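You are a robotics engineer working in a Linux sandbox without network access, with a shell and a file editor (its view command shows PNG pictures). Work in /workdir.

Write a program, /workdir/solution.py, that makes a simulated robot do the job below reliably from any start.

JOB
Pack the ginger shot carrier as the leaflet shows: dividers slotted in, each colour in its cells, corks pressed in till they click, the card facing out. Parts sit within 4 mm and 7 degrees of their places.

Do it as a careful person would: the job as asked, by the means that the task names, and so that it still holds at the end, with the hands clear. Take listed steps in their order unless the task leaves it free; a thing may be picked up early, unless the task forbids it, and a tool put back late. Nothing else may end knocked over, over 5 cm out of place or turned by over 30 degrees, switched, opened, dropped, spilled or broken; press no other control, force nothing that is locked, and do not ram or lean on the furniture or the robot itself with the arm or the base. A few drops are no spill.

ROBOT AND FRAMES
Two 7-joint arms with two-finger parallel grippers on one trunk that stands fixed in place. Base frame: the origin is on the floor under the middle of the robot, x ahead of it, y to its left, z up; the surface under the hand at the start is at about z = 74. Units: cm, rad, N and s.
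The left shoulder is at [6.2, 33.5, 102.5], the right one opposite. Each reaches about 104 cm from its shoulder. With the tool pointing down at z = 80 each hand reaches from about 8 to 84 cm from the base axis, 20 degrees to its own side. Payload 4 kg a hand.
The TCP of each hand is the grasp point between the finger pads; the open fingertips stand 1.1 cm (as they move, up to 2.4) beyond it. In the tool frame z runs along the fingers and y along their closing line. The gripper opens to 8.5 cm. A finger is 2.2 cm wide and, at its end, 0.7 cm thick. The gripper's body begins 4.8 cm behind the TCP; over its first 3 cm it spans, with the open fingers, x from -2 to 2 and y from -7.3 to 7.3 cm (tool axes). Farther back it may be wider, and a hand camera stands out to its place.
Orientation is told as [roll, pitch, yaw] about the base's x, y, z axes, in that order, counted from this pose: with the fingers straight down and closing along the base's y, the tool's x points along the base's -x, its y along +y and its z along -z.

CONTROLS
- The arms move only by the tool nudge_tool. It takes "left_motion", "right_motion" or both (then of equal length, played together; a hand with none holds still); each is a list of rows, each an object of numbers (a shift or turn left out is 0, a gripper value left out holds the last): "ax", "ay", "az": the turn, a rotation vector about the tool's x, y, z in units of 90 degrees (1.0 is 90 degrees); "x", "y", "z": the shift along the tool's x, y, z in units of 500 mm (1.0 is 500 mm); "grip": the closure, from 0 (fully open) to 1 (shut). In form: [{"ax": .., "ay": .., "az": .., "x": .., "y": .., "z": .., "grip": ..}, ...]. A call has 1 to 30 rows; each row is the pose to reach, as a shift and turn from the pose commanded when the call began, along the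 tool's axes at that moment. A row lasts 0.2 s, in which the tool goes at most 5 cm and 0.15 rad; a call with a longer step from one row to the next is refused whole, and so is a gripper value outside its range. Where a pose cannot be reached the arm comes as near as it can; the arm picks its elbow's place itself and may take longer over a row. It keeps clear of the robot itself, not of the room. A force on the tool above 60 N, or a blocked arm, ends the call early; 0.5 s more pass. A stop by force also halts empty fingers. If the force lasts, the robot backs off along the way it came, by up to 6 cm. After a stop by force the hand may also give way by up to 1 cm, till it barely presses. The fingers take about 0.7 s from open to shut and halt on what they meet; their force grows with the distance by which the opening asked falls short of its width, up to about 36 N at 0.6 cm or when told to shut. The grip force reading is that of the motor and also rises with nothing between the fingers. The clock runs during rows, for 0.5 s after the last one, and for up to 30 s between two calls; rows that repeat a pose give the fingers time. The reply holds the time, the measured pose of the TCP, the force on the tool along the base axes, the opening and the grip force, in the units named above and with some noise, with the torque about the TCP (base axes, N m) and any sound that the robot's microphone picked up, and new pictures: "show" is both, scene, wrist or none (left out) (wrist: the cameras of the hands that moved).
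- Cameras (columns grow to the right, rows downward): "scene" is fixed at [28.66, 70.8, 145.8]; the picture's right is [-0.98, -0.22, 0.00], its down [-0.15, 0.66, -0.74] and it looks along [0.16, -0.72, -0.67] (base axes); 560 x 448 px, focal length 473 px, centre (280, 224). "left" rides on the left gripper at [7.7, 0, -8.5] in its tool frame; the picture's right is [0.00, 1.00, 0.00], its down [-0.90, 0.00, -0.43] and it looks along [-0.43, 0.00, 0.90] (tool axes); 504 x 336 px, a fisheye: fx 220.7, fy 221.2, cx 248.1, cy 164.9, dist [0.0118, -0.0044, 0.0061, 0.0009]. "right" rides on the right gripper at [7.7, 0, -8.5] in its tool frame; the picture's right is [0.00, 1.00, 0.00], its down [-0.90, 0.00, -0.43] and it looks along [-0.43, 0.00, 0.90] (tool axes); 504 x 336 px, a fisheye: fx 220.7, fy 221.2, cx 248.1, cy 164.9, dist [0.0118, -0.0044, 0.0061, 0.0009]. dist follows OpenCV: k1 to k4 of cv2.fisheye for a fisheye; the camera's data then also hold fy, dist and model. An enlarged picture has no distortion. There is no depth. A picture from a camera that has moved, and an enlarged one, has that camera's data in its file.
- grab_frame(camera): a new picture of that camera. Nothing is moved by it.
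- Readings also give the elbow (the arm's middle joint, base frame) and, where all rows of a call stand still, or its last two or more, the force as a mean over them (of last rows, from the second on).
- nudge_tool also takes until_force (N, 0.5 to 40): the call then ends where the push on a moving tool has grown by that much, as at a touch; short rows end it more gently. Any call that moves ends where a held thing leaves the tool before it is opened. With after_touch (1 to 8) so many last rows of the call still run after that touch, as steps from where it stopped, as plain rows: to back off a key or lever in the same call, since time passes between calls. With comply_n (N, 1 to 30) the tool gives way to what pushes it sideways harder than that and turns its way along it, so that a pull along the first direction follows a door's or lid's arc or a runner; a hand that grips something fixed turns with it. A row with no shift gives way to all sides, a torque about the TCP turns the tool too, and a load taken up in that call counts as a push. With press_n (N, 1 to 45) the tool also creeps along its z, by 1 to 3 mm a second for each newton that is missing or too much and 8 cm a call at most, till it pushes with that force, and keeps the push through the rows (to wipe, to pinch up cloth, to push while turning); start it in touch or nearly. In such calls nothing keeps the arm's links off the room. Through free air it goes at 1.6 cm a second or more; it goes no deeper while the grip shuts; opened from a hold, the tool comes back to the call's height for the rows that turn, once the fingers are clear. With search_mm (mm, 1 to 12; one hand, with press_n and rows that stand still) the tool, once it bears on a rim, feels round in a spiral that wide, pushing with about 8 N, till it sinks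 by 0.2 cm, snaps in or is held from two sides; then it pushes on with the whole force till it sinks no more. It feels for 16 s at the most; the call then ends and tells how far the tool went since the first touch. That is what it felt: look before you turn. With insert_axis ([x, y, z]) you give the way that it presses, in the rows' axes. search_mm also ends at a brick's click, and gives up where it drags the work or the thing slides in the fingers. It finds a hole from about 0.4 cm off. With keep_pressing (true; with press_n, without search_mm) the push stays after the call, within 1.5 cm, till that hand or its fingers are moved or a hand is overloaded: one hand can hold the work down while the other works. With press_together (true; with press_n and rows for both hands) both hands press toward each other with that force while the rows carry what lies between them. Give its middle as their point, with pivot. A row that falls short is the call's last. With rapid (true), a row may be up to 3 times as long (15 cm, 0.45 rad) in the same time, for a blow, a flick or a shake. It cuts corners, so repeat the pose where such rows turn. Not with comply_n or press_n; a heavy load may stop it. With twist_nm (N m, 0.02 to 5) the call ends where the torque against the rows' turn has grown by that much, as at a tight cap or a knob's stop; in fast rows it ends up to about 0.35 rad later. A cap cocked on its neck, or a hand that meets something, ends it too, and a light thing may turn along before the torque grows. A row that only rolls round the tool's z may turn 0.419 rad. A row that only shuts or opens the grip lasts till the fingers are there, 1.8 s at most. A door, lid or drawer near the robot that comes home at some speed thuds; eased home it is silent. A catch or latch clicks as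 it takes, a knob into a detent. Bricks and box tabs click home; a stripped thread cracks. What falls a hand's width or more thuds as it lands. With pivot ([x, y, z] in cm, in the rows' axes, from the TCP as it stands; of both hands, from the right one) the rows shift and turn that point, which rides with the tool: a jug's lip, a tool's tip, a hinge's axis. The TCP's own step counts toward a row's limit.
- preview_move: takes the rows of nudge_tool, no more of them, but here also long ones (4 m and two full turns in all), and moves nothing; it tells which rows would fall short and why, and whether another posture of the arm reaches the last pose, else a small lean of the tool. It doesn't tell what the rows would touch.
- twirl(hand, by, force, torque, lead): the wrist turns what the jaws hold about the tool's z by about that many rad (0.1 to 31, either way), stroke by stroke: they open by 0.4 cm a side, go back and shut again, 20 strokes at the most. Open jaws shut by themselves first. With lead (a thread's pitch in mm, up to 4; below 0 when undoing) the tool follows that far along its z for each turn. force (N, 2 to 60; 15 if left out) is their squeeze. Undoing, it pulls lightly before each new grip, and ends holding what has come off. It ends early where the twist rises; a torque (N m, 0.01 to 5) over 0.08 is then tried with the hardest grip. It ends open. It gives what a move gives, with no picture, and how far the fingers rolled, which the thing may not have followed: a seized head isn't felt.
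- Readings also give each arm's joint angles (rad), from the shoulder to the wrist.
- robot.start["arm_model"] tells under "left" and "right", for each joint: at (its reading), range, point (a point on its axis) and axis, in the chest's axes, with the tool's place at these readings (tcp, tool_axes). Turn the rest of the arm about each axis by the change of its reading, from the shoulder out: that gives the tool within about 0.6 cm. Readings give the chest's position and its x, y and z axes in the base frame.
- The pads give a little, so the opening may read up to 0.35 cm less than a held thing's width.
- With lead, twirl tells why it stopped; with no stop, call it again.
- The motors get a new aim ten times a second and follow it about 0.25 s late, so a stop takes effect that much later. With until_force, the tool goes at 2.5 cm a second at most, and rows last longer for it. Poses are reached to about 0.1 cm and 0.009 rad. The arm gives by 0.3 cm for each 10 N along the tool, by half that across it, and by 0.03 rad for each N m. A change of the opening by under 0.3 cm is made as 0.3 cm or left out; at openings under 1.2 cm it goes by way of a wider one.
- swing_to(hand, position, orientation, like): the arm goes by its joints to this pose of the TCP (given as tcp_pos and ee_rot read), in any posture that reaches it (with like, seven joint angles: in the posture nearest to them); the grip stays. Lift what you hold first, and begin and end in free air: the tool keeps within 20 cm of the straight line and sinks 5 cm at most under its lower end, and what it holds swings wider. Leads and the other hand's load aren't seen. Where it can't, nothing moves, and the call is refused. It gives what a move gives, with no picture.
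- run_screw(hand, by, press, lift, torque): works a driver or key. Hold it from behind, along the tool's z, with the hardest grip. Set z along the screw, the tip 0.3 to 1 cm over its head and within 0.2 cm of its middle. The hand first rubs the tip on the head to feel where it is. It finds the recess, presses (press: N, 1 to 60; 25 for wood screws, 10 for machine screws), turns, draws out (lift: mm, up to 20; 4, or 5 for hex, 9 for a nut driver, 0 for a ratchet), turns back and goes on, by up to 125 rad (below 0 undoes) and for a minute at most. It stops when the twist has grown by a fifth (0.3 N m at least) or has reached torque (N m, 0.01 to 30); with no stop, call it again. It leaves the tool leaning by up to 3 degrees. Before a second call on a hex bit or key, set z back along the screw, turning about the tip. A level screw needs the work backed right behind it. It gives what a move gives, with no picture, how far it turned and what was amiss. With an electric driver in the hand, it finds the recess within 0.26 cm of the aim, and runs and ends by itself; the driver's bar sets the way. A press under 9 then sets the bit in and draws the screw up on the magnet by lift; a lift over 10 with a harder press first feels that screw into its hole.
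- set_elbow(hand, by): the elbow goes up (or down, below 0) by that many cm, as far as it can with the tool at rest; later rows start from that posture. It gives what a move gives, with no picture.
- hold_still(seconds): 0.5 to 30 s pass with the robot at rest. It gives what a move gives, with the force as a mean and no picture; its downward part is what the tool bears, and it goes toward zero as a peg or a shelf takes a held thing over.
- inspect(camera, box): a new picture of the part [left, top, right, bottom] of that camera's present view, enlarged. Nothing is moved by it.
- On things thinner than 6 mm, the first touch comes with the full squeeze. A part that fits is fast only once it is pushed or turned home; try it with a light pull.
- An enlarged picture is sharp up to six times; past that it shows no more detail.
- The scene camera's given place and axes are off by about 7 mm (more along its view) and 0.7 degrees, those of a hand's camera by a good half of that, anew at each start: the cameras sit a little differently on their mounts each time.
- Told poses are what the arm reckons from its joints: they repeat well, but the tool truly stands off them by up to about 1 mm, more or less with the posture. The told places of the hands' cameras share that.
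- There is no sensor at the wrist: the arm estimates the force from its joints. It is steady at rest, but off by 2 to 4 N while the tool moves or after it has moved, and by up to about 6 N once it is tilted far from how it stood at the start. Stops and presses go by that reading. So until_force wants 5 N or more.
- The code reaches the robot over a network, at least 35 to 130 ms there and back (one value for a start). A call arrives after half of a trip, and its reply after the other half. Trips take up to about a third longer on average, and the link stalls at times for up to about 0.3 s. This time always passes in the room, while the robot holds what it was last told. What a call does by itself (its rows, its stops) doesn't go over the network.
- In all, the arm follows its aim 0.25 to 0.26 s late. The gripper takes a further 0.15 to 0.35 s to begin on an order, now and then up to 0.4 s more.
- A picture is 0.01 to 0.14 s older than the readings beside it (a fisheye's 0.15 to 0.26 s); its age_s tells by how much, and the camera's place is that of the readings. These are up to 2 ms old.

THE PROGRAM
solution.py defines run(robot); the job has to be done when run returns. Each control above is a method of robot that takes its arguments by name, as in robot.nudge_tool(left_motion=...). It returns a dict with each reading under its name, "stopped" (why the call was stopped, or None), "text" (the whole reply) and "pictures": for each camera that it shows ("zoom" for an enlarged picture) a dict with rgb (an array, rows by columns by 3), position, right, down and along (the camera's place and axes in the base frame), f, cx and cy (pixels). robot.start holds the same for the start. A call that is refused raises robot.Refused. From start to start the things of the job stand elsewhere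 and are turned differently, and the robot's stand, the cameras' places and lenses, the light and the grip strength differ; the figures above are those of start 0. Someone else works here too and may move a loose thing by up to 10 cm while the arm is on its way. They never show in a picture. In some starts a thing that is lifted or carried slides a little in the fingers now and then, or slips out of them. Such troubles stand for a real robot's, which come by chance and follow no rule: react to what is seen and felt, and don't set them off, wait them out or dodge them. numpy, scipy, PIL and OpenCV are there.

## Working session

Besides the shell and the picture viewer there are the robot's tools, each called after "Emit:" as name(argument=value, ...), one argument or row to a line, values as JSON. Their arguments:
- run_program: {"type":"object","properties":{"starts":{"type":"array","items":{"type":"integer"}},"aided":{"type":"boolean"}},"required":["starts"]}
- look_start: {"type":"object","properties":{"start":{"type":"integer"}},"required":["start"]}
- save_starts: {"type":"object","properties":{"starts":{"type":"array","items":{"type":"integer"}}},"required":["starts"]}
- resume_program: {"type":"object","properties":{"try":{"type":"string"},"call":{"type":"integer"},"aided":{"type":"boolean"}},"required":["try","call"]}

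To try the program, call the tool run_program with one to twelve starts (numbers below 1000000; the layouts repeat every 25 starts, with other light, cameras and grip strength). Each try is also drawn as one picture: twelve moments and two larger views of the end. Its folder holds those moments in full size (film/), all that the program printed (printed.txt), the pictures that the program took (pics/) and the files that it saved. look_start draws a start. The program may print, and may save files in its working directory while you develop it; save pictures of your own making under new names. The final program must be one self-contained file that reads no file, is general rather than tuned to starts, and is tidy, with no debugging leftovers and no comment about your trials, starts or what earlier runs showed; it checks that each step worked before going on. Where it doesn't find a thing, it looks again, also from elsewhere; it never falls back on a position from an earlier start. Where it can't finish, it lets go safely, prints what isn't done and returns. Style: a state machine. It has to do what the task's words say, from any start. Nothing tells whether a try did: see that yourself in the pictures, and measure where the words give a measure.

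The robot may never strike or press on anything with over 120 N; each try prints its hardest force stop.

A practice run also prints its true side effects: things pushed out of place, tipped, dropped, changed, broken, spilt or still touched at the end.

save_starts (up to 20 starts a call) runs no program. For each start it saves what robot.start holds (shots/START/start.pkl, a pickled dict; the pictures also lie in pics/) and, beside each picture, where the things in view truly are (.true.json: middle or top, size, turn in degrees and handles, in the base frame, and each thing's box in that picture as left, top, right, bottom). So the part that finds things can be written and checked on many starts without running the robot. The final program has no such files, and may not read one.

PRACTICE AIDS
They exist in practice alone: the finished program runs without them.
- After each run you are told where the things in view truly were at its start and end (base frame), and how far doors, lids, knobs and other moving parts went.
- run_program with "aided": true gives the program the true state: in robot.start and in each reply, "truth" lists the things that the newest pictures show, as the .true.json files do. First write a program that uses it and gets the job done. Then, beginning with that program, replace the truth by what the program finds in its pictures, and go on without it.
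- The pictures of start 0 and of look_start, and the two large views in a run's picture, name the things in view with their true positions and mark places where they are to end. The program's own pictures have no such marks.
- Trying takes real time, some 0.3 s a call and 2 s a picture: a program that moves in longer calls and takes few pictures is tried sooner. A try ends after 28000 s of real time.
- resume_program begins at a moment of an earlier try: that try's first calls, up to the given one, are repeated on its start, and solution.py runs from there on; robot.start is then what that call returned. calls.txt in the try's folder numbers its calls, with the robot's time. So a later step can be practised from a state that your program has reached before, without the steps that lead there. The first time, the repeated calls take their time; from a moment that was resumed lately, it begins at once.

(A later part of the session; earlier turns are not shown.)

```bash
cd /workdir && cat dev/src/g_job.py
```

```text
# ---------------------------------------------------------------------------- the job

BOARD_HEIGHT = 75.0       # roughly; the crate tells it exactly
SURVEY_HEIGHT = 30.0      # of the hand over the board: above the leaflet and all else
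ENTRY_GAP = 0.5           # a part is lined up this far above where it enters
IN_HAND = [0.1, 0.04, 0.4, 0.003, 0.04, 0.003]    # spreads for `fit`: a part slides down along the pads and swings
PINCHED = [0.3, 0.03, 0.15, 0.1, 0.1, 0.003]      # the same for a divider that is held by its edges
ENTRY_OFFSETS = [(0, 0), (0, 0), (0, 0.08), (0, -0.08), (0.07, 0), (-0.07, 0), (0, 0.16), (0, -0.16)]   # across, along
CALIBRATION_SIGHTS = [    # the left hand's yaw, pitch and roll, and how far it stands to its own side
    (0.1, 0, 0, 24), (0.1, 0, 0.25, 0), (0.1, -0.3, -0.2, 0), (0.3, 0, 0, -15), (1.57, 0.1, 0, 0),
    (3.1, -0.1, 0, 0), (3.1, 0, 0, 24)]
SLIPPED = "the held thing left"


@dataclass(eq=False)
class Place:
    shape: Shape
    frame: Frame              # of the packed part, in the crate's axes
    depth: float              # how far the part goes in
    seat: "Place" = None      # a cork's bottle
    drop: float = 0.0         # the part is let go this far above its place
    ahead: float = 0.0        # its hold is measured this far in front of the crate, over the bare board
    part: Part = None
    tries: int = 0
    silent: bool = False      # a cork that gave no click

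    @property
    def rise(self):
        return self.depth - self.drop + (2.0 if self.seat else ENTRY_GAP + 0.7)


def leaflet_places():
    """The places in the leaflet's order. Ginger stands on the left, seen from the card's side."""
    floor = CRATE_FLOOR * Z
    shorts = [Place(SHORT, placed(floor + s * CELL / 2 * Y, np.pi / 2), CRATE_TOP - CRATE_FLOOR) for s in SIGNS]
    bottles = [Place(shape, Frame(floor + CELL * (row * X + column * Y)), SHORT_HEIGHT)
               for shape, column in zip(BOTTLES, (1, 0, -1)) for row in (0.5, -0.5)]
    corks = [Place(CORK, bottle.frame.shifted((BOTTLE_HEIGHT - PLUG_LENGTH) * Z), PLUG_LENGTH, bottle)
             for bottle in bottles]
    card = Place(CARD, Frame((HOLDER_X, 0, HOLDER_LEDGE)), HOLDER_TOP - HOLDER_LEDGE, drop=1.75, ahead=1.6)
    return [*shorts, Place(HANDLE, Frame(floor), SHORT_HEIGHT), *bottles, *corks, card]


def apart(shape, one, other):
    """How far any point of a shape lies between two of its frames."""
    return np.linalg.norm(one(shape.hulls[0]) - other(shape.hulls[0]), axis=1).max()


def in_place(part, nominal):
    middle = part.shape.hulls[0].mean(0)
    return np.linalg.norm(part.frame(middle) - nominal(middle)) < 0.4 and part.frame.tilt < 0.1


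class State(enum.Enum):
    FIND_CRATE = enum.auto()
    SURVEY = enum.auto()
    SEARCH = enum.auto()
    STUDY = enum.auto()
    CHOOSE = enum.auto()
    GRASP = enum.auto()
    HAND_OVER = enum.auto()
    CARRY = enum.auto()
    SET_DOWN = enum.auto()
    INSERT = enum.auto()
    PRESS = enum.auto()
    PUT_BACK = enum.auto()
    FOLLOW_CRATE = enum.auto()
    CHECK = enum.auto()
    FINISH = enum.auto()
    DONE = enum.auto()


class Slipped(Exception):
    """The held part has left the fingers."""


class Packer:
    """The state machine: each state is a method of its name that returns the next state."""

    def __init__(self, robot):
        readings = dict(robot.start)
        self.robot = robot
        self.arms = [Arm(robot, side, readings) for side in ("left", "right")]
        self.planner = Planner(self.arms)
        self.places = leaflet_places()
        self.scene = None
        self.busy = None          # the arm that isn't parked
        self.plan = None
        self.hold = None          # the held part's frame in the tool's
        self.way_back = None      # the hand's pose that returns that part to where it was
        self.views, self.barren = [], []      # the last survey or search, and the spots ruled out in it
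        self.lost_at = None
        self.surveys = self.crate_searches = 0

    def run(self):
        state = State.FIND_CRATE
        while state is not State.DONE:
            try:
                state = getattr(self, state.name.lower())()
            except Slipped:
                state = self.after_slip()

    @property
    def place(self):
        return next((place for place in self.places if not place.part), None)

    # ---- moving

    def park(self, arm):
        """Take an arm out of the way, and put its elbow back up."""
        parked = PARK_POSE * arm.mirror
        waypoints, _ = self.planner.travel(arm, arm.aim, arm.joints, parked, hand_balls(arm.opening),
                                           self.planner.solids(arm))
        stop = arm.move(*waypoints or [moved(arm.aim, max(parked[2] - arm.aim[2], 0) * Z)])
        if stop or np.abs(wrap(arm.joints - PARK_POSTURE)).max() > 0.5:
            arm.reset_posture()
        self.busy = None

    def go(self, arm, pose, beyond=(), opening=None):
        """Travel to a pose by a clear route, if there is one that lets the arm go on by the shifts `beyond`."""
        part = self.plan.part if self.hold else None
        balls = loaded_balls(arm.opening, part.shape, self.hold) if part else hand_balls(opening or arm.opening)
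        waypoints, _ = self.planner.travel(arm, arm.aim, arm.joints, pose, balls,
                                           self.planner.solids(arm, part), beyond)
        if not waypoints:
            return False
        if self.busy not in (arm, None):
            self.park(self.busy)
        self.busy = arm
        if len(waypoints) > 1 and np.allclose(waypoints[0][:2], arm.aim[:2]):
            self.checked(arm.move(waypoints.pop(0), stride=2.0 if part else 4.8))
        return not self.checked(arm.move(*waypoints, opening=opening, stride=3.5 if part else 4.8, settle=True))

    def checked(self, stop):
        """The reason for a stop, unless it is that the held part is gone."""
        if self.hold and (SLIPPED in (stop or "") or self.plan.arm.opening < self.plan.grasp.width / 2 - 0.2):
            raise Slipped
        return stop

    def arms_for(self, point):
        return sorted(self.arms, key=lambda arm: np.linalg.norm(point - arm.chain.points[1]) - 8 * (arm is self.busy))

    def sight(self, arm, poses, target, radius):
        """A picture of a target from the first of the poses that the arm can get to, or None."""
        for pose in poses:
            way_down = [moved(pose, height * Z) for height in range(0, 16, 2)]
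            if clearance(hand_balls(arm.opening), way_down, self.planner.solids(arm)) > 1.5 and self.go(arm, pose):
                return arm.look(target, radius)
        return None

    def look_round(self, target, radius, distance, facing=None):
        """Pictures of a spot from several sides; if it can be, with the hand's yaw near `facing`."""
        for arm, farther in itertools.product(self.arms_for(target), (0, 7)):
            yaws = (arm.aim[5] if facing is None else facing) + YAW_CHANGES
            views = [self.sight(arm, [arm.sight_pose(target, distance + farther, yaw, pitch, roll) for yaw in yaws],
                                target, radius) for pitch, roll in ((0.1, 0.3), (0.1, -0.3), (-0.35, 0))]
            views = [view for view in views if view]
            if len(views) > 1:
                return views
        return []

    # ---- finding things

    def find_crate(self):
        """Find the crate, and calibrate each hand's camera on it."""
        for arm in self.arms:
            arm.move(moved(arm.aim, max(PARK_POSE[2] - arm.aim[2], 0) * Z))
        for arm in sorted(self.arms, key=lambda arm: -abs(arm.aim[1])):
            arm.reset_posture()
        crate, views, self.busy = None, [], None
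        arms = self.arms[::-1] if self.crate_searches % 2 else self.arms
        for arm, (x, y) in itertools.product(arms, ((48, 20), (48, -2), (60, 10), (36, 10))):
            if not crate and self.go(arm, np.array([x, y, PARK_POSE[2], 0, 0, np.pi / 2]) * arm.mirror):
                views.append(arm.look(np.array([x, 0, BOARD_HEIGHT]), 28))
                crate = find_crate(views, BOARD_HEIGHT) if len(views) > 1 else None
        if not crate:
            return self.look_again()
        left, right = self.arms
        crate = self.calibrate(left, crate)
        seen = self.calibrate(right, crate)
        if min(crate.match, seen.match) < SURE[CRATE] + 0.1 or apart(CRATE, crate.frame, seen.frame) > 0.6:
            return self.look_again()
        right.offset = seen.frame.p - crate.frame.p
        right.aim = moved(right.aim, -right.offset)
        self.scene = self.planner.scene = Scene(crate)
        return State.SURVEY

    def look_again(self):
        """Forget what was made of a crate that wasn't clearly seen."""
        for arm in self.arms:
            arm.mount_error = Frame()
        self.crate_searches += 1
        return State.FIND_CRATE if self.crate_searches < 3 else State.FINISH

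    def calibrate(self, arm, crate):
        """Fit the crate and the mounting of the arm's camera to pictures from several sides."""
        middle, side = crate.frame(3 * Z), arm.mirror[5]
        views = [self.sight(arm, [moved(arm.sight_pose(middle, 26, side * yaw, pitch, side * roll), side * shift * Y)
                                  for shift in (aside, aside + 5)], middle, 11.5)
                 for yaw, pitch, roll, aside in CALIBRATION_SIGHTS]
        views = [view for view in views if view]
        for reach in (1.5, 0.2):
            crate = fit(crate, views, [2, 2, 1, 1e-4, 1e-4, 0.1], reach, calibrate=True)
        return crate

    def survey(self):
        """Look over the whole table, each time from other places."""
        origin, views = self.scene.origin, []
        yaw, shift = np.pi / 2 + (0, -1.0, 1.0)[self.surveys % 3], (0, 7, -4)[self.surveys % 3]
        for arm in sorted(self.arms, key=lambda arm: arm is not self.busy):
            for index, across in enumerate((-2, 12, 26, 40, 54)):
                row = origin((0, arm.mirror[1] * (across + shift), 0))
                stations = [np.array([x, row[1] + 3 * arm.mirror[1], row[2] + SURVEY_HEIGHT, 0, 0, yaw * arm.mirror[5]])
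                            for x in ((46, 38), (58, 52, 44))[index % 2]]
                if any(self.go(arm, station) for station in stations):
                    views += [arm.look(row + ahead * X, 17) for ahead in (-5, 20)]
        self.surveys += 1
        if not self.scene.leaflet:
            self.scene.find_leaflet(views)
        self.scene.drop_absent(views)
        self.views, self.barren = views, []
        return State.STUDY

    def search(self):
        """Look round the spot where a part was lost."""
        self.views, self.barren = self.look_round(self.lost_at, 16, 30), []
        self.scene.drop_absent(self.views)
        return State.STUDY

    def study(self):
        """Take stock, and look closely at one part that seems not to stand upright."""
        scene = self.scene
        scene.take_stock(self.views, self.barren)
        doubtful = [part for part in scene.loose if not part.studied]
        if not doubtful:
            self.surveys *= not scene.complete
            return State.CHOOSE if scene.complete or self.surveys >= 3 else State.SURVEY
        spot = doubtful[0].middle
        views = self.look_round(spot, doubtful[0].radius + 4, 21)
        scene.loose = [part for part in scene.loose if part.studied]
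        scene.take_stock(views)
        for part in scene.loose:
            part.studied |= np.linalg.norm(part.middle - spot) < part.radius + 2
        self.barren.append(spot)
        return State.STUDY

    def lose(self, part):
        """Give a part up as gone from where it was."""
        self.scene.loose = [other for other in self.scene.loose if other is not part]
        self.lost_at = part.middle
        self.lost_at[2] = self.scene.ground(self.lost_at) + 2
        return State.SEARCH

    def after_slip(self):
        arm, part = self.plan.arm, self.plan.part
        print(f"The {part.shape.name} slipped out of the fingers.")
        part.frame, self.hold = arm.frame @ self.hold, None
        arm.move(moved(arm.aim, 8 * Z))
        return self.lose(part)

    # ---- packing

    def choose(self):
        """Plan how to fill the next place: at once, or by first turning or moving a part."""
        place = self.place
        if not place or place.tries >= 12:
            return State.FINISH
        place.tries += 1
        for margin in MARGINS:
            self.planner.margin = margin
            self.plan = next((plan for plan in self.plans_for(place) if plan), None)
            if self.plan:
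                return State.GRASP
            if self.busy:
                self.park(self.busy)
        return State.SURVEY if place.tries < 3 else State.FINISH

    def plans_for(self, place):
        """Plans toward filling a place, the most direct first; None for each that doesn't work out."""
        planner, scene = self.planner, self.scene
        parts = [part for part in scene.loose if part.shape is place.shape]
        parts.sort(key=lambda part: np.linalg.norm(part.middle - scene.crate.middle))
        yield from self.plans_with(parts, place)
        for part in parts:
            near = [other for other in scene.loose if other.shape not in PLATES
                    and 0 < np.linalg.norm(other.middle - part.middle) < 15]
            near.sort(key=lambda other: np.linalg.norm(other.middle - part.middle))
            for count, other in enumerate(near, 1):
                loose, scene.loose = scene.loose, [kept for kept in scene.loose if kept not in near[:count]]
                in_the_way = any(self.plans_with([part], place))
                scene.loose = loose
                if in_the_way:
                    yield from (planner.setting_down(arm, other, tilt, part.middle)
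                                for tilt in tilts_for(other) for arm in self.arms_for(other.middle))

    def plans_with(self, parts, place):
        """Plans that pack one of the parts, else that turn one toward upright, else that carry one to more room."""
        pairs = [(arm, part) for part in parts for arm in self.arms_for(part.middle)]
        leaning = STEEPEST if place.shape in PLATES else 0.3
        yield from (self.planner.packing(arm, part, place) for arm, part in pairs if part.frame.tilt < leaning)
        if place.shape in DIVIDERS:
            yield from (self.planner.handing_over(arm, part) for arm, part in pairs if part.frame.tilt > 0.6)
        elif place.shape is not CARD:
            for step in (0, 1):
                yield from (self.planner.setting_down(arm, part, tilt)
                            for arm, part in pairs for tilt in tilts_for(part)[step:step + 1])

    def grasp(self):
        plan = self.plan
        if not self.approach():
            self.park(plan.arm)
            return State.CHOOSE
        if not self.take():
            return self.lose(plan.part)
        return State.CARRY if plan.goal else State.HAND_OVER

    def approach(self):
        grasp = self.plan.grasp
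        return self.go(self.plan.arm, moved(grasp.pose, -grasp.way_in), [grasp.way_in], grasp.opening)

    def take(self):
        """Come down round the part, looking twice that it is still there, and close; says whether it is held."""
        arm, part, grasp = self.plan.arm, self.plan.part, self.plan.grasp
        hover = arm.aim.copy()
        pose = np.r_[grasp.pose[:3], hover[3:]]
        for guards in ({"until_force": 6}, {}):
            seen = self.scene.refit(part, [arm.look(part.middle, part.radius + 1.5)])
            shift = seen.middle - part.middle
            pose = moved(pose, shift)
            gone = seen.match < 0.75 * SURE[part.shape] or np.linalg.norm(shift) > 0.8
            if gone or arm.move(pose, settle=True, **guards):
                self.planner.blocked.append(grasp.pose)
                arm.move(hover)
                return False
            part.frame = seen.frame if part.frame.tilt % np.pi > 0.1 else part.frame.shifted(shift)
        arm.grip(0)
        if not -0.45 < arm.opening - grasp.width < 0.3 or arm.opening < 0.05:
            self.planner.blocked.append(grasp.pose)
            arm.grip(grasp.opening)
            arm.move(hover)
            return False
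        # The fingers centre what they close on.
        hold, middle = arm.frame.inverse() @ part.frame, part.shape.hulls[0].mean(0)
        self.hold = grasp.hold = hold.shifted((grasp.hold(middle) - hold(middle))[1] * Y)
        self.way_back = arm.pose
        return True

    def hand_over(self):
        """Hold a pinched divider upright in the air, and take it by its faces with the other hand."""
        pinch, giver, part = self.plan, self.plan.arm, self.plan.part
        taker = next(arm for arm in self.arms if arm is not giver)
        stood_up = placed(np.r_[part.middle[:2], part.lowest], part.frame.yaw)
        if not self.go(giver, HAND_OVER_POSE * giver.mirror, [PRESENTING * giver.mirror]):
            return State.PUT_BACK
        waiting = giver.aim
        if not self.checked(giver.move(moved(waiting, PRESENTING * giver.mirror), stride=3.5, settle=True)):
            part.frame = giver.frame @ self.hold
            view = giver.look(part.middle, part.radius + 1.5)
            part.frame = self.scene.refit(part, [view], PINCHED, about=view.tool).frame
            pinched = self.hold, self.way_back
            self.plan, self.hold, self.busy = self.planner.packing(taker, part, self.place, giver), None, taker
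            if self.plan and self.approach() and self.take():
                giver.grip(pinch.grasp.opening)
                giver.move(moved(giver.aim, -HOVER * giver.frame.R[:, 2]), waiting)
                self.park(giver)
                self.way_back, self.busy = tool_pose(stood_up @ self.hold.inverse()), taker
                return State.CARRY
            self.park(taker)
            self.plan, (self.hold, self.way_back), self.busy = pinch, pinched, giver
        self.checked(giver.move(waiting, stride=3.5))
        return State.PUT_BACK

    def carry(self):
        """Bring the part over its goal; glass and what rolls stays low while all that stands about is known."""
        plan, arm, part = self.plan, self.plan.arm, self.plan.part
        rise = self.place.rise if plan.packs else 2.0
        pose = tool_pose(plan.goal.shifted(rise * Z) @ self.hold.inverse(), plan.goal_yaw)
        if part.shape not in PLATES and self.scene.complete:
            balls = loaded_balls(arm.opening, part.shape, self.hold)
            self.checked(arm.move(*self.planner.low_way(arm, part, balls, pose, [-rise * Z]), stride=2.0))
        if not self.go(arm, pose, [-rise * Z]):
            return State.PUT_BACK
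        return State.INSERT if plan.packs else State.SET_DOWN

    def measure_hold(self, views):
        """See how the part sits in the fingers, starting from where it last clearly slid to."""
        part, grasp, tool = self.plan.part, self.plan.grasp, views[0].tool
        pads = placed(tool(1.5 * Z), tool.yaw)
        for _ in range(3):
            part.frame = tool @ grasp.hold
            seen = self.scene.refit(part, views, IN_HAND, 0.7, about=pads, finest=0.06)
            if seen.match < SURE[part.shape]:
                break
            self.hold = tool.inverse() @ seen.frame
            if apart(part.shape, self.hold, grasp.hold) < 0.35:
                break
            grasp.hold = self.hold
        part.frame = tool @ self.hold

    def release(self, lift):
        arm, part = self.plan.arm, self.plan.part
        part.frame, self.hold = arm.frame @ self.hold, None
        arm.grip(self.plan.grasp.release)
        arm.move(moved(arm.aim, lift * Z), stride=2.0, settle=True)

    def set_down(self):
        """Lower the part onto the board at the planned tilt and let go."""
        plan, arm, part = self.plan, self.plan.arm, self.plan.part
        self.measure_hold([arm.look(arm.frame(self.hold.p), part.radius + 2)])
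        grasp = replace(plan.grasp, hold=self.hold, pose=arm.aim)
        goal = Part(part.shape, plan.goal)
        turned = self.planner.righted(grasp, arm.aim[5], plan.goal.tilt)[0]
        laid = resting(part.shape, np.r_[goal.middle[:2], goal.lowest], turned=turned)
        pose = tool_pose(laid.frame @ self.hold.inverse(), arm.aim[5])
        self.checked(arm.move(moved(pose, 0.6 * Z), stride=1.0))
        self.checked(arm.move(moved(pose, -0.15 * Z), stride=0.15, until_force=5))
        self.release(HOVER)
        part.frame = laid.frame
        seen = self.scene.refit(part, [arm.look(part.middle, part.radius + 1.5)])
        part.frame = seen.frame
        return State.CHOOSE if seen.match > SURE[part.shape] + 0.1 else self.lose(part)

    def seated_frame(self, views):
        """Where the held part belongs, as these views have it; None if they don't show the crate where it was."""
        scene, place, part = self.scene, self.place, self.plan.part
        if place.seat:
            bottle = scene.refit(place.seat.part, views, [0.2, 0.2, 0.02, 1e-3, 1e-3, 1e-3], 0.5, finest=0.06)
            if bottle.match < 0.75 * SURE[bottle.shape]:
                return None
            spot = bottle.frame((BOTTLE_HEIGHT - PLUG_LENGTH) * Z)
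        else:
            crate = scene.refit(scene.crate, views, [0.2, 0.2, 0.04, 1e-4, 1e-4, 0.01], 0.5, finest=0.06)
            if crate.match < SURE[CRATE]:
                return None
            scene.move_crate(crate.frame)
            target = scene.crate.frame @ place.frame
            if part.shape in PLATES:
                return target @ placed((0, 0, 0), np.pi * (abs(wrap(target.yaw - part.frame.yaw)) > np.pi / 2))
            spot = target.p
        return Frame(spot, turn(np.cross(part.frame.R[:, 2], Z)) @ part.frame.R)

    def look_at_work(self):
        """Pictures of the held part and what lies under it; of a plate, also of its nearer corner."""
        arm, shape = self.plan.arm, self.plan.part.shape
        frame = arm.frame @ self.hold
        if shape not in PLATES:
            return [arm.look(frame(Z), 4 if shape is CORK else 7)]
        corner = max(shape.hulls[0][shape.hulls[0][:, 2] == 0], key=lambda point: self.hold(point)[0])
        return [arm.look(frame(corner), 3), arm.look(frame(2 * Z), 12)]

    def line_up(self, height, offset):
        """Bring the held part over its place, or that far beside it.

        Gives the hand's height with the part seated, or None if the place isn't seen.
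        """
        arm, place = self.plan.arm, self.place
        tolerance = 0.025 if place.shape in PLATES else 0.06
        if place.ahead:
            self.checked(arm.move(moved(arm.aim, self.scene.crate.frame.R @ (-place.ahead * X)), settle=True))
        for look in range(1 if place.ahead else 3):
            views = self.look_at_work()
            self.measure_hold(views)
            target = self.seated_frame(views)
            if not target:
                return None
            seated = tool_pose(target @ Frame((*offset, 0)) @ self.hold.inverse(), arm.aim[5])
            goal = moved(seated, height * Z)
            error = tool_frame(goal)(self.hold.p) - arm.frame(self.hold.p)
            if look and np.abs(error[:2]).max() < 1.6 * tolerance and abs(goal[5] - arm.pose[5]) < tolerance / 6:
                break
            self.checked(arm.home_in(goal, self.hold.p, tolerance))
        return seated[2]

    def insert(self):
        """Line the part up, lower it by feel, and let go once it is seated."""
        arm, place = self.plan.arm, self.place
        arm.clicked = False
        for offset in ENTRY_OFFSETS:
            seated = self.line_up(place.depth + (1.5 if place.seat else ENTRY_GAP), offset)
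            if seated is None:
                break
            above = arm.pose
            if self.push_home(seated):
                self.release(HOVER)
                return State.PRESS if place.seat else State.CHECK
            self.checked(arm.move(moved(above, 0.7 * Z), stride=1.0, settle=True))
        return State.PUT_BACK

    def sink_to(self, height, force, stride=0.5):
        """Lower the hand to a height; says whether it got there without a push of that force."""
        arm = self.plan.arm
        return not self.checked(arm.move(np.r_[arm.pose[:2], height, arm.pose[3:]], stride=stride, until_force=force))

    def push_home(self, height):
        """Lower the lined-up part till the hand is at that height; says whether it is then seated."""
        arm, place = self.plan.arm, self.place
        if place.shape is CORK:
            self.sink_to(height, 9, 0.2)
            return arm.pose[2] < height + 0.9
        if place.shape in PLATES:
            entry = height + (place.depth if place.shape is CARD else CRATE_TOP - CRATE_FLOOR)
            if not self.sink_to(entry - 0.9, 6, 0.15):
                return False
            if place.shape is CARD:
                return True
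            before = self.hold
            self.measure_hold(self.look_at_work())
            if apart(place.shape, before, self.hold) > 0.5:
                return False
        if not self.sink_to(height + 0.6, 10):
            return False
        self.sink_to(height - 0.8, 6, 0.15)
        return True

    def press(self):
        """Press the cork till it clicks, with the shut fingertips: in a grip it would slide."""
        arm, cork = self.plan.arm, self.plan.part
        arm.grip(0)
        touch = np.r_[cork.frame(CORK_HEIGHT * Z) + fingertip(0) * Z, 0, 0, arm.aim[5]]
        above = moved(touch, HOVER * Z)
        for force in (30, 36, 44):
            arm.move(above, moved(touch, Z), settle=True)
            self.sink_to(touch[2] - 0.5, 6, 0.3)
            arm.press(force)
            arm.move(above, stride=2.0, settle=True)
            if arm.clicked:
                break
        self.place.silent = not arm.clicked
        return State.CHECK

    def put_back(self):
        """Return a part that can't be packed to where it was taken from."""
        arm, part = self.plan.arm, self.plan.part
        if self.go(arm, moved(self.way_back, 3 * Z)):
            self.checked(arm.home_in(np.r_[moved(self.way_back, 2 * Z)[:5], arm.aim[5]], self.hold.p, 0.03))
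        self.sink_to(self.way_back[2], 6, 0.3)
        self.release(HOVER)
        self.lose(part)
        return State.FOLLOW_CRATE

    def follow_crate(self):
        self.scene.follow_crate(self.look_round(self.scene.crate.middle, 19, 34))
        return State.SEARCH

    def check(self):
        """See that the part sits in its place: from above and, if in doubt, from other sides."""
        scene, place, part = self.scene, self.place, self.plan.part
        nominal = scene.crate.frame @ place.frame
        part.frame = Frame(np.r_[part.frame.p[:2], nominal.p[2]], nominal.R)
        for doubt in (False, True):
            if doubt or part.shape in PLATES:
                facing = nominal.yaw + 0.8 * doubt if part.shape in PLATES else None
                views = self.look_round(part.middle, part.radius + 2, 24, facing)
            else:
                views = [self.plan.arm.look(part.middle, part.radius + 1.5)]
            seen = scene.refit(part, views, [0.15, 0.15, 0.1 + 0.4 * doubt, 0.02, 0.02, 0.02], 0.5)
            if seen.match > (0.8 if doubt else 1) * SURE[part.shape] and in_place(seen, nominal):
                part.frame = Frame(np.r_[seen.frame.p[:2], nominal.p[2]], nominal.R)
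                scene.loose.remove(part)
                scene.packed.append(part)
                place.part = part
                return State.CHOOSE
        return self.lose(part)

    def finish(self):
        """Let go, take the hands clear and say how the job stands."""
        if self.hold:
            self.release(HOVER)
        if self.busy:
            self.park(self.busy)
        undone = [place.shape.name + " (no click)" * place.silent
                  for place in self.places if place.silent or not place.part]
        print("Not done: " + ", ".join(undone) if undone else "The carrier is packed.")
        return State.DONE


def run(robot):
    Packer(robot).run()
```

```bash
cd /workdir && cat dev/src/f_plan.py
```

```text
# ---------------------------------------------------------------------------- planning

STEEPEST = 1.0            # the most that a hand leans near the table
HOVER = 6.0               # how far above its grasp a hand stops to look
LOW_LIFT = 3.0            # how far over the board a part is carried where the way is free
MARGINS = (0.18, 0.18, 0.08)    # from the joints' limits, try by try: the real elbow may go elsewhere than foreseen
SPARE_OPENINGS = (1.6, 0.9)
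FACE_GRIPS = {            # how deep a plate is taken, and how far from its middle: the best first
    SHORT: (2.2, (1.5, 0, 3, -1.5, -3)), HANDLE: (2.2, (-1.5, -3, 0, 3, -4)), CARD: (0.9, (2, 0, -2))}
EDGE_GRIPS = {            # the heights of the two edges that are pinched, and how far from the middle
    SHORT: (0, SHORT_HEIGHT, (3.9, -3.9, 2.5, -2.5)), HANDLE: (11.0, 12.45, (1.5, -1.5))}
HAND_OVER_POSE = np.array([45.0, 17.0, 98.5, 0.0, 0.0, np.pi])      # of the left hand, before it presents a divider
PRESENTING = np.array([0.0, -20.4, 0.0, np.pi / 2, 0.0, 0.0])
GIVER_ROOM = box((-2.25, 2.25), (-7.2, 7.2), (-30, 4))              # what the other hand keeps out of
YAW_CHANGES = np.array(sorted(np.arange(-5, 7) * np.pi / 6, key=abs))


def hand_balls(opening):
    """Balls (x, y, z, radius) in the tool's frame that cover the hand, the bulky parts with room to spare."""
    tip, half = fingertip(opening), opening / 2
    finger = [(x, half + out, tip - up, radius) for up, out, radius, width in (
        (0.35, 0.35, 0.36, 0.8), (1.0, 0.42, 0.43, 0.75), (1.8, 0.55, 0.56, 0.6), (2.6, 0.7, 0.7, 0.5),
        (3.4, 0.8, 0.8, 0.4), (4.3, 1.6, 1.0, 0.5), (5.2, 2.2, 1.05, 0.7), (5.2, 0.6, 1.0, 1.0))
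        for x in (-width, 0, width)]
    finger += [(x, y, z, 1.3) for x in (-0.8, 0.8) for z in (-4.6, -6.2, -7.8)
               for y in (1.0, 3.0, 5.0 + opening / 7.5)]
    body = [(0, 0, z, 4.3) for z in range(-11, -18, -3)] + [(0, 0, z, 5.5) for z in range(-22, -35, -4)]
    body += [(8.2, 0, -9.9, 2.4), (5.5, 0, -11.5, 2.2)] + [(-4.6, y, z, 1.9) for y in (-1, 1) for z in (-9.3, -11.7)]
    body += [(x, y, -15.4, 2.6) for x in (4.5, 6.8) for y in (-3.2, 0, 3.2)]
    return np.array(finger + [(x, -y, z, r) for x, y, z, r in finger] + body)


def loaded_balls(opening, shape, hold):
    """The hand's balls, and points on the part that it holds."""
    points = np.vstack([along_lines(hull, np.roll(hull, -1, axis=0), 1.5)[0] for hull in shape.hulls])
    return np.vstack([hand_balls(opening), np.c_[hold(points), np.zeros(len(points))]])


def clearance(balls, poses, solids, enough=3.0):
    """The least gap between the solids and the balls, which ride on the tool through the poses."""
    centres = np.vstack([tool_frame(pose)(balls[:, :3]) for pose in poses])
    return gap_between(centres, np.tile(balls[:, 3], len(poses)), solids, enough)


def gap_between(centres, radii, solids, enough=3.0):
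    for solid in solids:
        near = np.linalg.norm(centres - solid.frame.p, axis=1) - radii < np.linalg.norm(solid.half) + enough
        if near.any():
            enough = min(enough, (solid.distance(centres[near]) - radii[near]).min())
    return enough


@dataclass
class Grasp:
    hold: Frame           # the part's frame in the tool's
    pose: np.ndarray
    way_in: np.ndarray    # the shift from where the hand stops to look to the pose
    width: float
    opening: float
    cost: float

    @property
    def release(self):
        return min(self.opening, self.width + 0.9)


@dataclass
class Plan:
    arm: Arm
    part: Part
    grasp: Grasp
    goal: Frame = None        # where the part is to be let go; None if the other hand is to take it
    goal_yaw: float = 0.0     # of the hand, with its winding
    packs: bool = False       # whether the goal is the part's place in the crate


def alike(pose, other, angle):
    return np.abs(pose - other)[:3].max() < 1.2 and np.abs(wrap(pose - other))[3:].max() < angle


def signed_tilt(frame, yaw):
    """How far a frame's z leans toward the direction `yaw`."""
    return np.arctan2(frame.R[:2, 2] @ (np.cos(yaw), np.sin(yaw)), frame.R[2, 2])


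def round_grasps(part, ground, pitches):
    """Ways to take a bottle or a cork across its axis, with the fingers closing level."""
    axis = part.frame.R[:, 2]
    if abs(axis[2]) > 0.995:
        yaws, variants = np.linspace(0, 2 * np.pi, 24, endpoint=False), [(0, 0), (0.5, 0), (-0.5, 0)]
    else:
        yaws, variants = np.arctan2(axis[1], axis[0]) + np.array([0, np.pi]), [(0, 0), (0, 0.35), (0, 0.6)]
    if part.shape is CORK:
        height, depth, width = 1.9, 0.65, 2 * CAP_RADIUS
    elif axis[2] > 0.9:
        height, depth, width = *((8.8, 0.7) if any(pitches) else (8.5, 0.9)), 2 * NECK_RADIUS
    else:
        height, depth, width = 4.2, 0.9, 2 * BOTTLE_RADIUS
    contact = part.frame(height * Z)
    for yaw, pitch, spare, (shift, less) in itertools.product(yaws, pitches, SPARE_OPENINGS, variants):
        pose = np.r_[contact + shift * turn(yaw * Z)[:, 0], 0, pitch, yaw]
        pose[:3] += (depth - less - fingertip(width)) * tool_frame(pose).R[:, 2]
        lowest = contact[2] - (depth - less) * np.cos(pitch) - 1.1 * abs(np.sin(pitch))
        pose[2] += max(0, ground + 0.22 - lowest)
        yield Grasp(tool_frame(pose).inverse() @ part.frame, pose, -HOVER * Z, width, width + spare,
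                    abs(pitch) + 0.3 * (spare < 1) + 2 * (less + abs(shift)))


def face_grasps(part, pitches):
    """Ways to take a plate by its faces, from its top."""
    half_width, _, top = part.shape.hulls[0].max(0)
    depth, shifts = FACE_GRIPS[part.shape]
    for side, pitch, shift, spare in itertools.product(SIGNS, pitches, shifts, SPARE_OPENINGS):
        tool = tool_frame(np.array([0, side * shift, top, 0, pitch, side * np.pi / 2]))
        tool = tool @ Frame((depth - fingertip(2 * half_width)) * Z)
        yield Grasp(tool.inverse(), tool_pose(part.frame @ tool), -HOVER * part.frame.R[:, 2], 2 * half_width,
                    2 * half_width + spare, abs(pitch) + 0.3 * (spare < 1) + abs(shift - shifts[0]) / 3)


def edge_grasps(part, arm):
    """Ways to pinch a lying divider by two of its edges, so that its top is up once the arm presents it."""
    low, high, shifts = EDGE_GRIPS[part.shape]
    width = high - low
    for shift, slant, depth in itertools.product(shifts, (0, -0.2, 0.2), np.arange(-0.15, 0.7, 0.05)):
        closing = arm.mirror[1] * part.frame.R @ turn(slant * Y) @ Z
        down = unit(closing[2] * closing - Z)
        beyond = depth + abs(slant) * width / 2 - fingertip(width)
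        tool = Frame(part.frame((0, shift, low + width / 2)) + beyond * down,
                     np.c_[np.cross(closing, down), closing, down])
        yield Grasp(tool.inverse() @ part.frame, tool_pose(tool), HOVER * down, width, width + 1.1,
                    40 * abs(slant) - 10 * depth - abs(shift))


class Planner:
    """Finds grasps and routes that keep the hand and the arm clear of the scene."""

    def __init__(self, arms):
        self.arms, self.scene, self.margin = arms, None, MARGINS[0]
        self.blocked = []      # grasp poses at which the hand met something or got no hold
        self.robot_solids = {arm: [] for arm in arms}
        for arm in arms:
            parked = PARK_POSE * arm.mirror
            _, _, points = arm.chain.forward(np.array(PARK_POSTURE))
            column = rod(points[1] - 30 * Z, points[1], 6.5)
            body = [rod(points[1], points[3], 9), rod(points[3], points[5], 9), rod(points[5], parked[:3] + 8 * Z, 11)]
            for other in arms:
                self.robot_solids[other] += [column] + body * (other is not arm)

    def solids(self, arm, without=None):
        return self.robot_solids[arm] + (self.scene.solids(without) if self.scene else [])

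    def route(self, start, goal, balls, solids, shoulder=None):
        """Waypoints up, across and down; given a shoulder, the ways up and down slant toward it where it is far.

        The way across lies above the height of a bottle, in case one stands where it isn't known.
        """
        if np.linalg.norm((goal - start)[:2]) < 1.5 and np.abs(goal - start)[3:].max() < 0.15:
            return [goal]
        floor = self.scene.origin.p[2] + BOTTLE_HEIGHT + 1 if self.scene else 0
        lows = [pose[2] + max(0, floor - (tool_frame(pose)(balls[:, :3])[:, 2] - balls[:, 3]).min())
                for pose in (start, goal)]
        for height in min(lows) + np.arange(0, 36, 2.0):
            legs = []
            for pose, low in zip((start, goal), lows):
                top = moved(pose, (max(height, low) - pose[2]) * Z)
                inward = np.zeros(3) if shoulder is None else (shoulder - pose[:3]) * (1, 1, 0)
                pull = np.clip(np.linalg.norm(inward) - 54, 0, 10)
                legs.append([moved(pose, min(3.2, top[2] - pose[2]) * Z), moved(top, pull * unit(inward))] if pull else [top])
            way = legs[0] + legs[1][::-1]
            poses = [way[0]] + [pose for leg in zip(way, way[1:]) for pose in steps(*leg, 2.0)]
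            if clearance(balls, poses, solids, 1.3) > 1.2:
                return [pose for before, pose in zip([start] + way, way + [goal]) if not np.allclose(before, pose)]
        return None

    def follow(self, arm, joints, waypoints, solids, margin):
        """The arm's joints at the end of the waypoints; None if it can't follow them or its forearm isn't clear."""
        forearm = []
        for start, goal in zip(waypoints, waypoints[1:]):
            for pose in steps(start, goal, 7.0, 0.25):
                joints = arm.chain.track(joints, tool_frame(pose), margin)
                if joints is None:
                    return None
                forearm.append(np.linspace(*arm.chain.forward(joints)[2][[3, 5]], 5))
        centres = np.vstack(forearm)
        return joints if gap_between(centres, np.full(len(centres), 6.0), solids, 1.0) > 0 else None

    def travel(self, arm, start, joints, goal, balls, solids, beyond=(), margin=0.05):
        """Waypoints to a pose, in whichever winding of the wrist gets there and on by the changes `beyond`."""
        change = wrap(goal[5] - start[5])
        yaws = start[5] + np.array([change, change - 2 * np.pi * np.sign(change)])
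        for yaw, shoulder in itertools.product(yaws, (None, arm.chain.points[1])):
            if abs(joints[6] - arm.mirror[5] * (yaw - start[5])) > 4.2:
                continue
            wound = np.r_[goal[:5], yaw]
            waypoints = self.route(start, wound, balls, solids, shoulder)
            if waypoints is None:
                continue
            onward = [moved(wound, change) for change in beyond]
            end = self.follow(arm, joints, [start, *waypoints, *onward], solids, margin)
            if end is not None:
                return waypoints, end
        return None, None

    def low_way(self, arm, part, balls, goal, beyond):
        """Waypoints that keep a part just clear of the board, as near to a goal as a straight line is free."""
        solids = self.solids(arm, part)
        lifted = moved(arm.aim, max(self.scene.origin.p[2] + LOW_LIFT - part.lowest, 1) * Z)
        least = np.clip(clearance(balls, [lifted], solids), 0.4, 1.3) - 0.1
        toward, ends = (goal - lifted)[:3] * (1, 1, 0), []
        for angle in (0, -0.35, 0.35, -0.7, 0.7):
            way = steps(lifted, moved(lifted, np.cos(angle) * turn(angle * Z) @ toward), 1.0)
            ends += list(itertools.takewhile(lambda pose: clearance(balls, [pose], solids, 1.3) > least, way))[-1:]
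        for end in sorted(ends, key=lambda pose: np.linalg.norm((goal - pose)[:2])):
            joints = self.follow(arm, arm.joints, [arm.aim, lifted, end], solids, self.margin)
            if joints is not None and self.travel(arm, end, joints, goal, balls, solids, beyond, self.margin)[0]:
                return [lifted, end]
        return []

    def grasps(self, part, pitches):
        if part.shape in PLATES:
            return face_grasps(part, pitches)
        return round_grasps(part, float(self.scene.ground(part.middle)), pitches)

    def clear_grasps(self, arm, part, grasps, yaw_now):
        """Those of the grasps that the hand can come down to, the best first and no two alike."""
        solids = [solid for solid in self.solids(arm, part) if solid.distance(part.middle[None])[0] < 45]
        rated, given = [], []
        for grasp in grasps:
            balls = hand_balls(grasp.opening)
            if grasp.width > 5:      # wide fingers reach farther as they close
                balls = np.vstack([balls, hand_balls(grasp.width)])
            gap = clearance(balls, [grasp.pose], solids, 1.5)
            if gap > 0.12 and -tool_frame(grasp.pose).R[2, 2] > np.cos(STEEPEST + 0.01):
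                grasp.cost += 0.4 * (1.5 - gap) ** 2 + 0.05 * abs(wrap(grasp.pose[5] - yaw_now))
                grasp.cost += 10 * sum(alike(grasp.pose, pose, 0.15) for pose in self.blocked)
                rated.append(grasp)
        for grasp in sorted(rated, key=lambda grasp: grasp.cost):
            if any(alike(grasp.pose, pose, 0.01) for pose in given):
                continue
            way_in = [moved(grasp.pose, -share * grasp.way_in) for share in np.arange(0.15, 2.3, 0.25)]
            if clearance(hand_balls(grasp.opening), way_in, solids, 0.2) > 0.12:
                given.append(grasp.pose)
                yield grasp

    def reach(self, arm, start, joints, grasp):
        """The grasp as the wrist winds to it, and the joints there; None if it is out of reach."""
        waypoints, joints = self.travel(arm, start, joints, moved(grasp.pose, -grasp.way_in), hand_balls(grasp.opening),
                                        self.solids(arm), [grasp.way_in], self.margin)
        return waypoints and (replace(grasp, pose=np.r_[grasp.pose[:5], waypoints[-1][5]]), joints)

    def deliver(self, arm, part, grasp, joints, goal, rise):
        """The hand's pose and the joints with the part at a goal; None if there is no clear way."""
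        solids = self.solids(arm, part)
        pose = tool_pose(goal @ grasp.hold.inverse())
        way_down = [moved(pose, height * Z) for height in np.arange(0, rise + 8, 1.5)]
        if clearance(hand_balls(grasp.release), way_down, solids, 0.2) < 0.05:
            return None
        balls = loaded_balls(grasp.width, part.shape, grasp.hold)
        waypoints, joints = self.travel(arm, grasp.pose, joints, moved(pose, rise * Z), balls, solids,
                                        [-rise * Z, 4 * Z], self.margin)
        return waypoints and (moved(waypoints[-1], (4 - rise) * Z), joints)

    def packing(self, arm, part, place, giver=None):
        """A plan that takes a standing part to its place in the crate, maybe out of a giver's hand."""
        target = self.scene.crate.frame @ place.frame.shifted(place.drop * Z)
        for pitches in ((0,), (-0.3, 0.3, -0.55, 0.55)):
            grasps = [grasp for grasp in self.grasps(part, pitches) if not giver
                      or clearance(hand_balls(grasp.opening), [grasp.pose], [GIVER_ROOM.within(giver.frame)]) > 0]
            for grasp in itertools.islice(self.clear_grasps(arm, part, grasps, arm.aim[5]), 24):
                reached = self.reach(arm, arm.aim, arm.joints, grasp)
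                if not reached:
                    continue
                grasp, joints = reached
                if part.shape in PLATES:
                    goals = [target] + [target @ placed((0, 0, 0), np.pi)] * (part.shape is not CARD)
                    goals.sort(key=lambda goal: abs(wrap(goal.yaw - part.frame.yaw)))
                else:
                    outward = self.scene.crate.frame.yaw + np.pi * (place.frame.p[0] > 0)
                    goals = [Frame(target.p, self.righted(grasp, yaw, 0.0)[0]) for yaw in (outward, outward + np.pi)]
                for goal in goals:
                    if end := self.deliver(arm, part, grasp, joints, goal, place.rise):
                        return Plan(arm, part, grasp, goal, end[0][5], True)
        return None

    def handing_over(self, arm, part):
        """A plan that pinches a lying divider and presents it to the other hand."""
        for grasp in self.clear_grasps(arm, part, edge_grasps(part, arm), arm.aim[5]):
            if reached := self.reach(arm, arm.aim, arm.joints, grasp):
                grasp, joints = reached
                balls = loaded_balls(grasp.width, part.shape, grasp.hold)
                if self.travel(arm, grasp.pose, joints, HAND_OVER_POSE * arm.mirror, balls, self.solids(arm, part),
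                               [PRESENTING * arm.mirror], self.margin)[0]:
                    return Plan(arm, part, grasp)
        return None

    @staticmethod
    def righted(grasp, yaw, tilt):
        """A held part's axes with the hand at a yaw and pitched till the part has that tilt; and that pitch."""
        now = signed_tilt(tool_frame(grasp.pose) @ grasp.hold, grasp.pose[5])
        pitch = min((grasp.pose[4] + wrap(s * tilt - now) for s in SIGNS), key=abs)
        return tool_frame(np.array([0, 0, 0, 0, pitch, yaw])).R @ grasp.hold.R, pitch

    def free_spots(self, arm, part, away_from=None):
        """Spots on the board with room round them and handy for the arm, the best first."""
        scene = self.scene
        spots = scene.origin(ground_grid((-15, 11), (-36, 37), 2.0))
        room = np.min([solid.distance(spots + 0.7 * Z) for other in scene.parts(part) for solid in other.solids]
                      + [RACK.within(scene.origin).distance(spots)], axis=0)
        if away_from is not None:
            room = np.minimum(room, np.linalg.norm((spots - away_from)[:, :2], axis=1) - 6)
        span = np.linalg.norm((spots - arm.chain.points[1])[:, :2], axis=1)
        scores = (np.minimum(room, 11) - 0.4 * np.maximum(np.abs(span - 44) - 6, 0)
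                  - 0.08 * np.linalg.norm(spots - part.middle, axis=1))
        scores[room < part.radius * (part.frame.tilt > 0.5) + 3.5] = -np.inf
        return [spots[i] for i in itertools.islice(peaks(spots, scores, -99, 5.0), 8)]

    def setting_down(self, arm, part, tilt, away_from=None):
        """A plan that sets a bottle or cork on a free spot with the given tilt, from where it can be taken on."""
        spots = self.free_spots(arm, part, away_from)
        for grasp in itertools.islice(self.turning_grasps(arm, part, tilt, arm.aim[5]), 8):
            reached = self.reach(arm, arm.aim, arm.joints, grasp)
            if not reached:
                continue
            grasp, joints = reached
            for spot, change in itertools.product(spots, YAW_CHANGES):
                laid = resting(part.shape, spot + 0.05 * Z, turned=self.righted(grasp, grasp.pose[5] + change, tilt)[0])
                end = self.deliver(arm, part, grasp, joints, laid.frame, 2.0)
                if end and (tilt < 0.1 or self.can_turn(arm, part, laid, *end)):
                    return Plan(arm, part, grasp, laid.frame, end[0][5], False)
        return None

    def turning_grasps(self, arm, part, tilt, yaw_now):
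        """The clear grasps from which the hand can bring a part to a tilt without leaning too far."""
        half = abs(part.frame.tilt - tilt) / 2
        pitches = sorted({round(s * half + extra, 2) for s in SIGNS for extra in (0, -0.2, 0.2, -0.45, 0.45)})
        grasps = self.grasps(part, [pitch for pitch in pitches if abs(pitch) <= STEEPEST])
        rated = [(max(abs(grasp.pose[4]), abs(self.righted(grasp, 0, tilt)[1])), grasp)
                 for grasp in self.clear_grasps(arm, part, grasps, yaw_now)]
        rated.sort(key=lambda pair: 3 * pair[0] + pair[1].cost - abs(pair[1].pose[4]))
        return [grasp for lean, grasp in rated if lean <= STEEPEST]

    def can_turn(self, arm, part, laid, pose, joints):
        """Whether the part, once it lies so, can be taken for its next turn toward upright."""
        kept, part.frame = part.frame, laid.frame
        options = self.turning_grasps(arm, part, tilts_for(part)[0], pose[5])[:3]
        possible = any(self.reach(arm, pose, joints, grasp) for grasp in options)
        part.frame = kept
        return possible


def tilts_for(part):
    """How to set a part down: a quarter turn nearer to upright, or else as it is."""
    quarters = round(part.frame.tilt / (np.pi / 2))
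    return [quarter * np.pi / 2 for quarter in (quarters - 1, quarters) if quarter >= 0]
```

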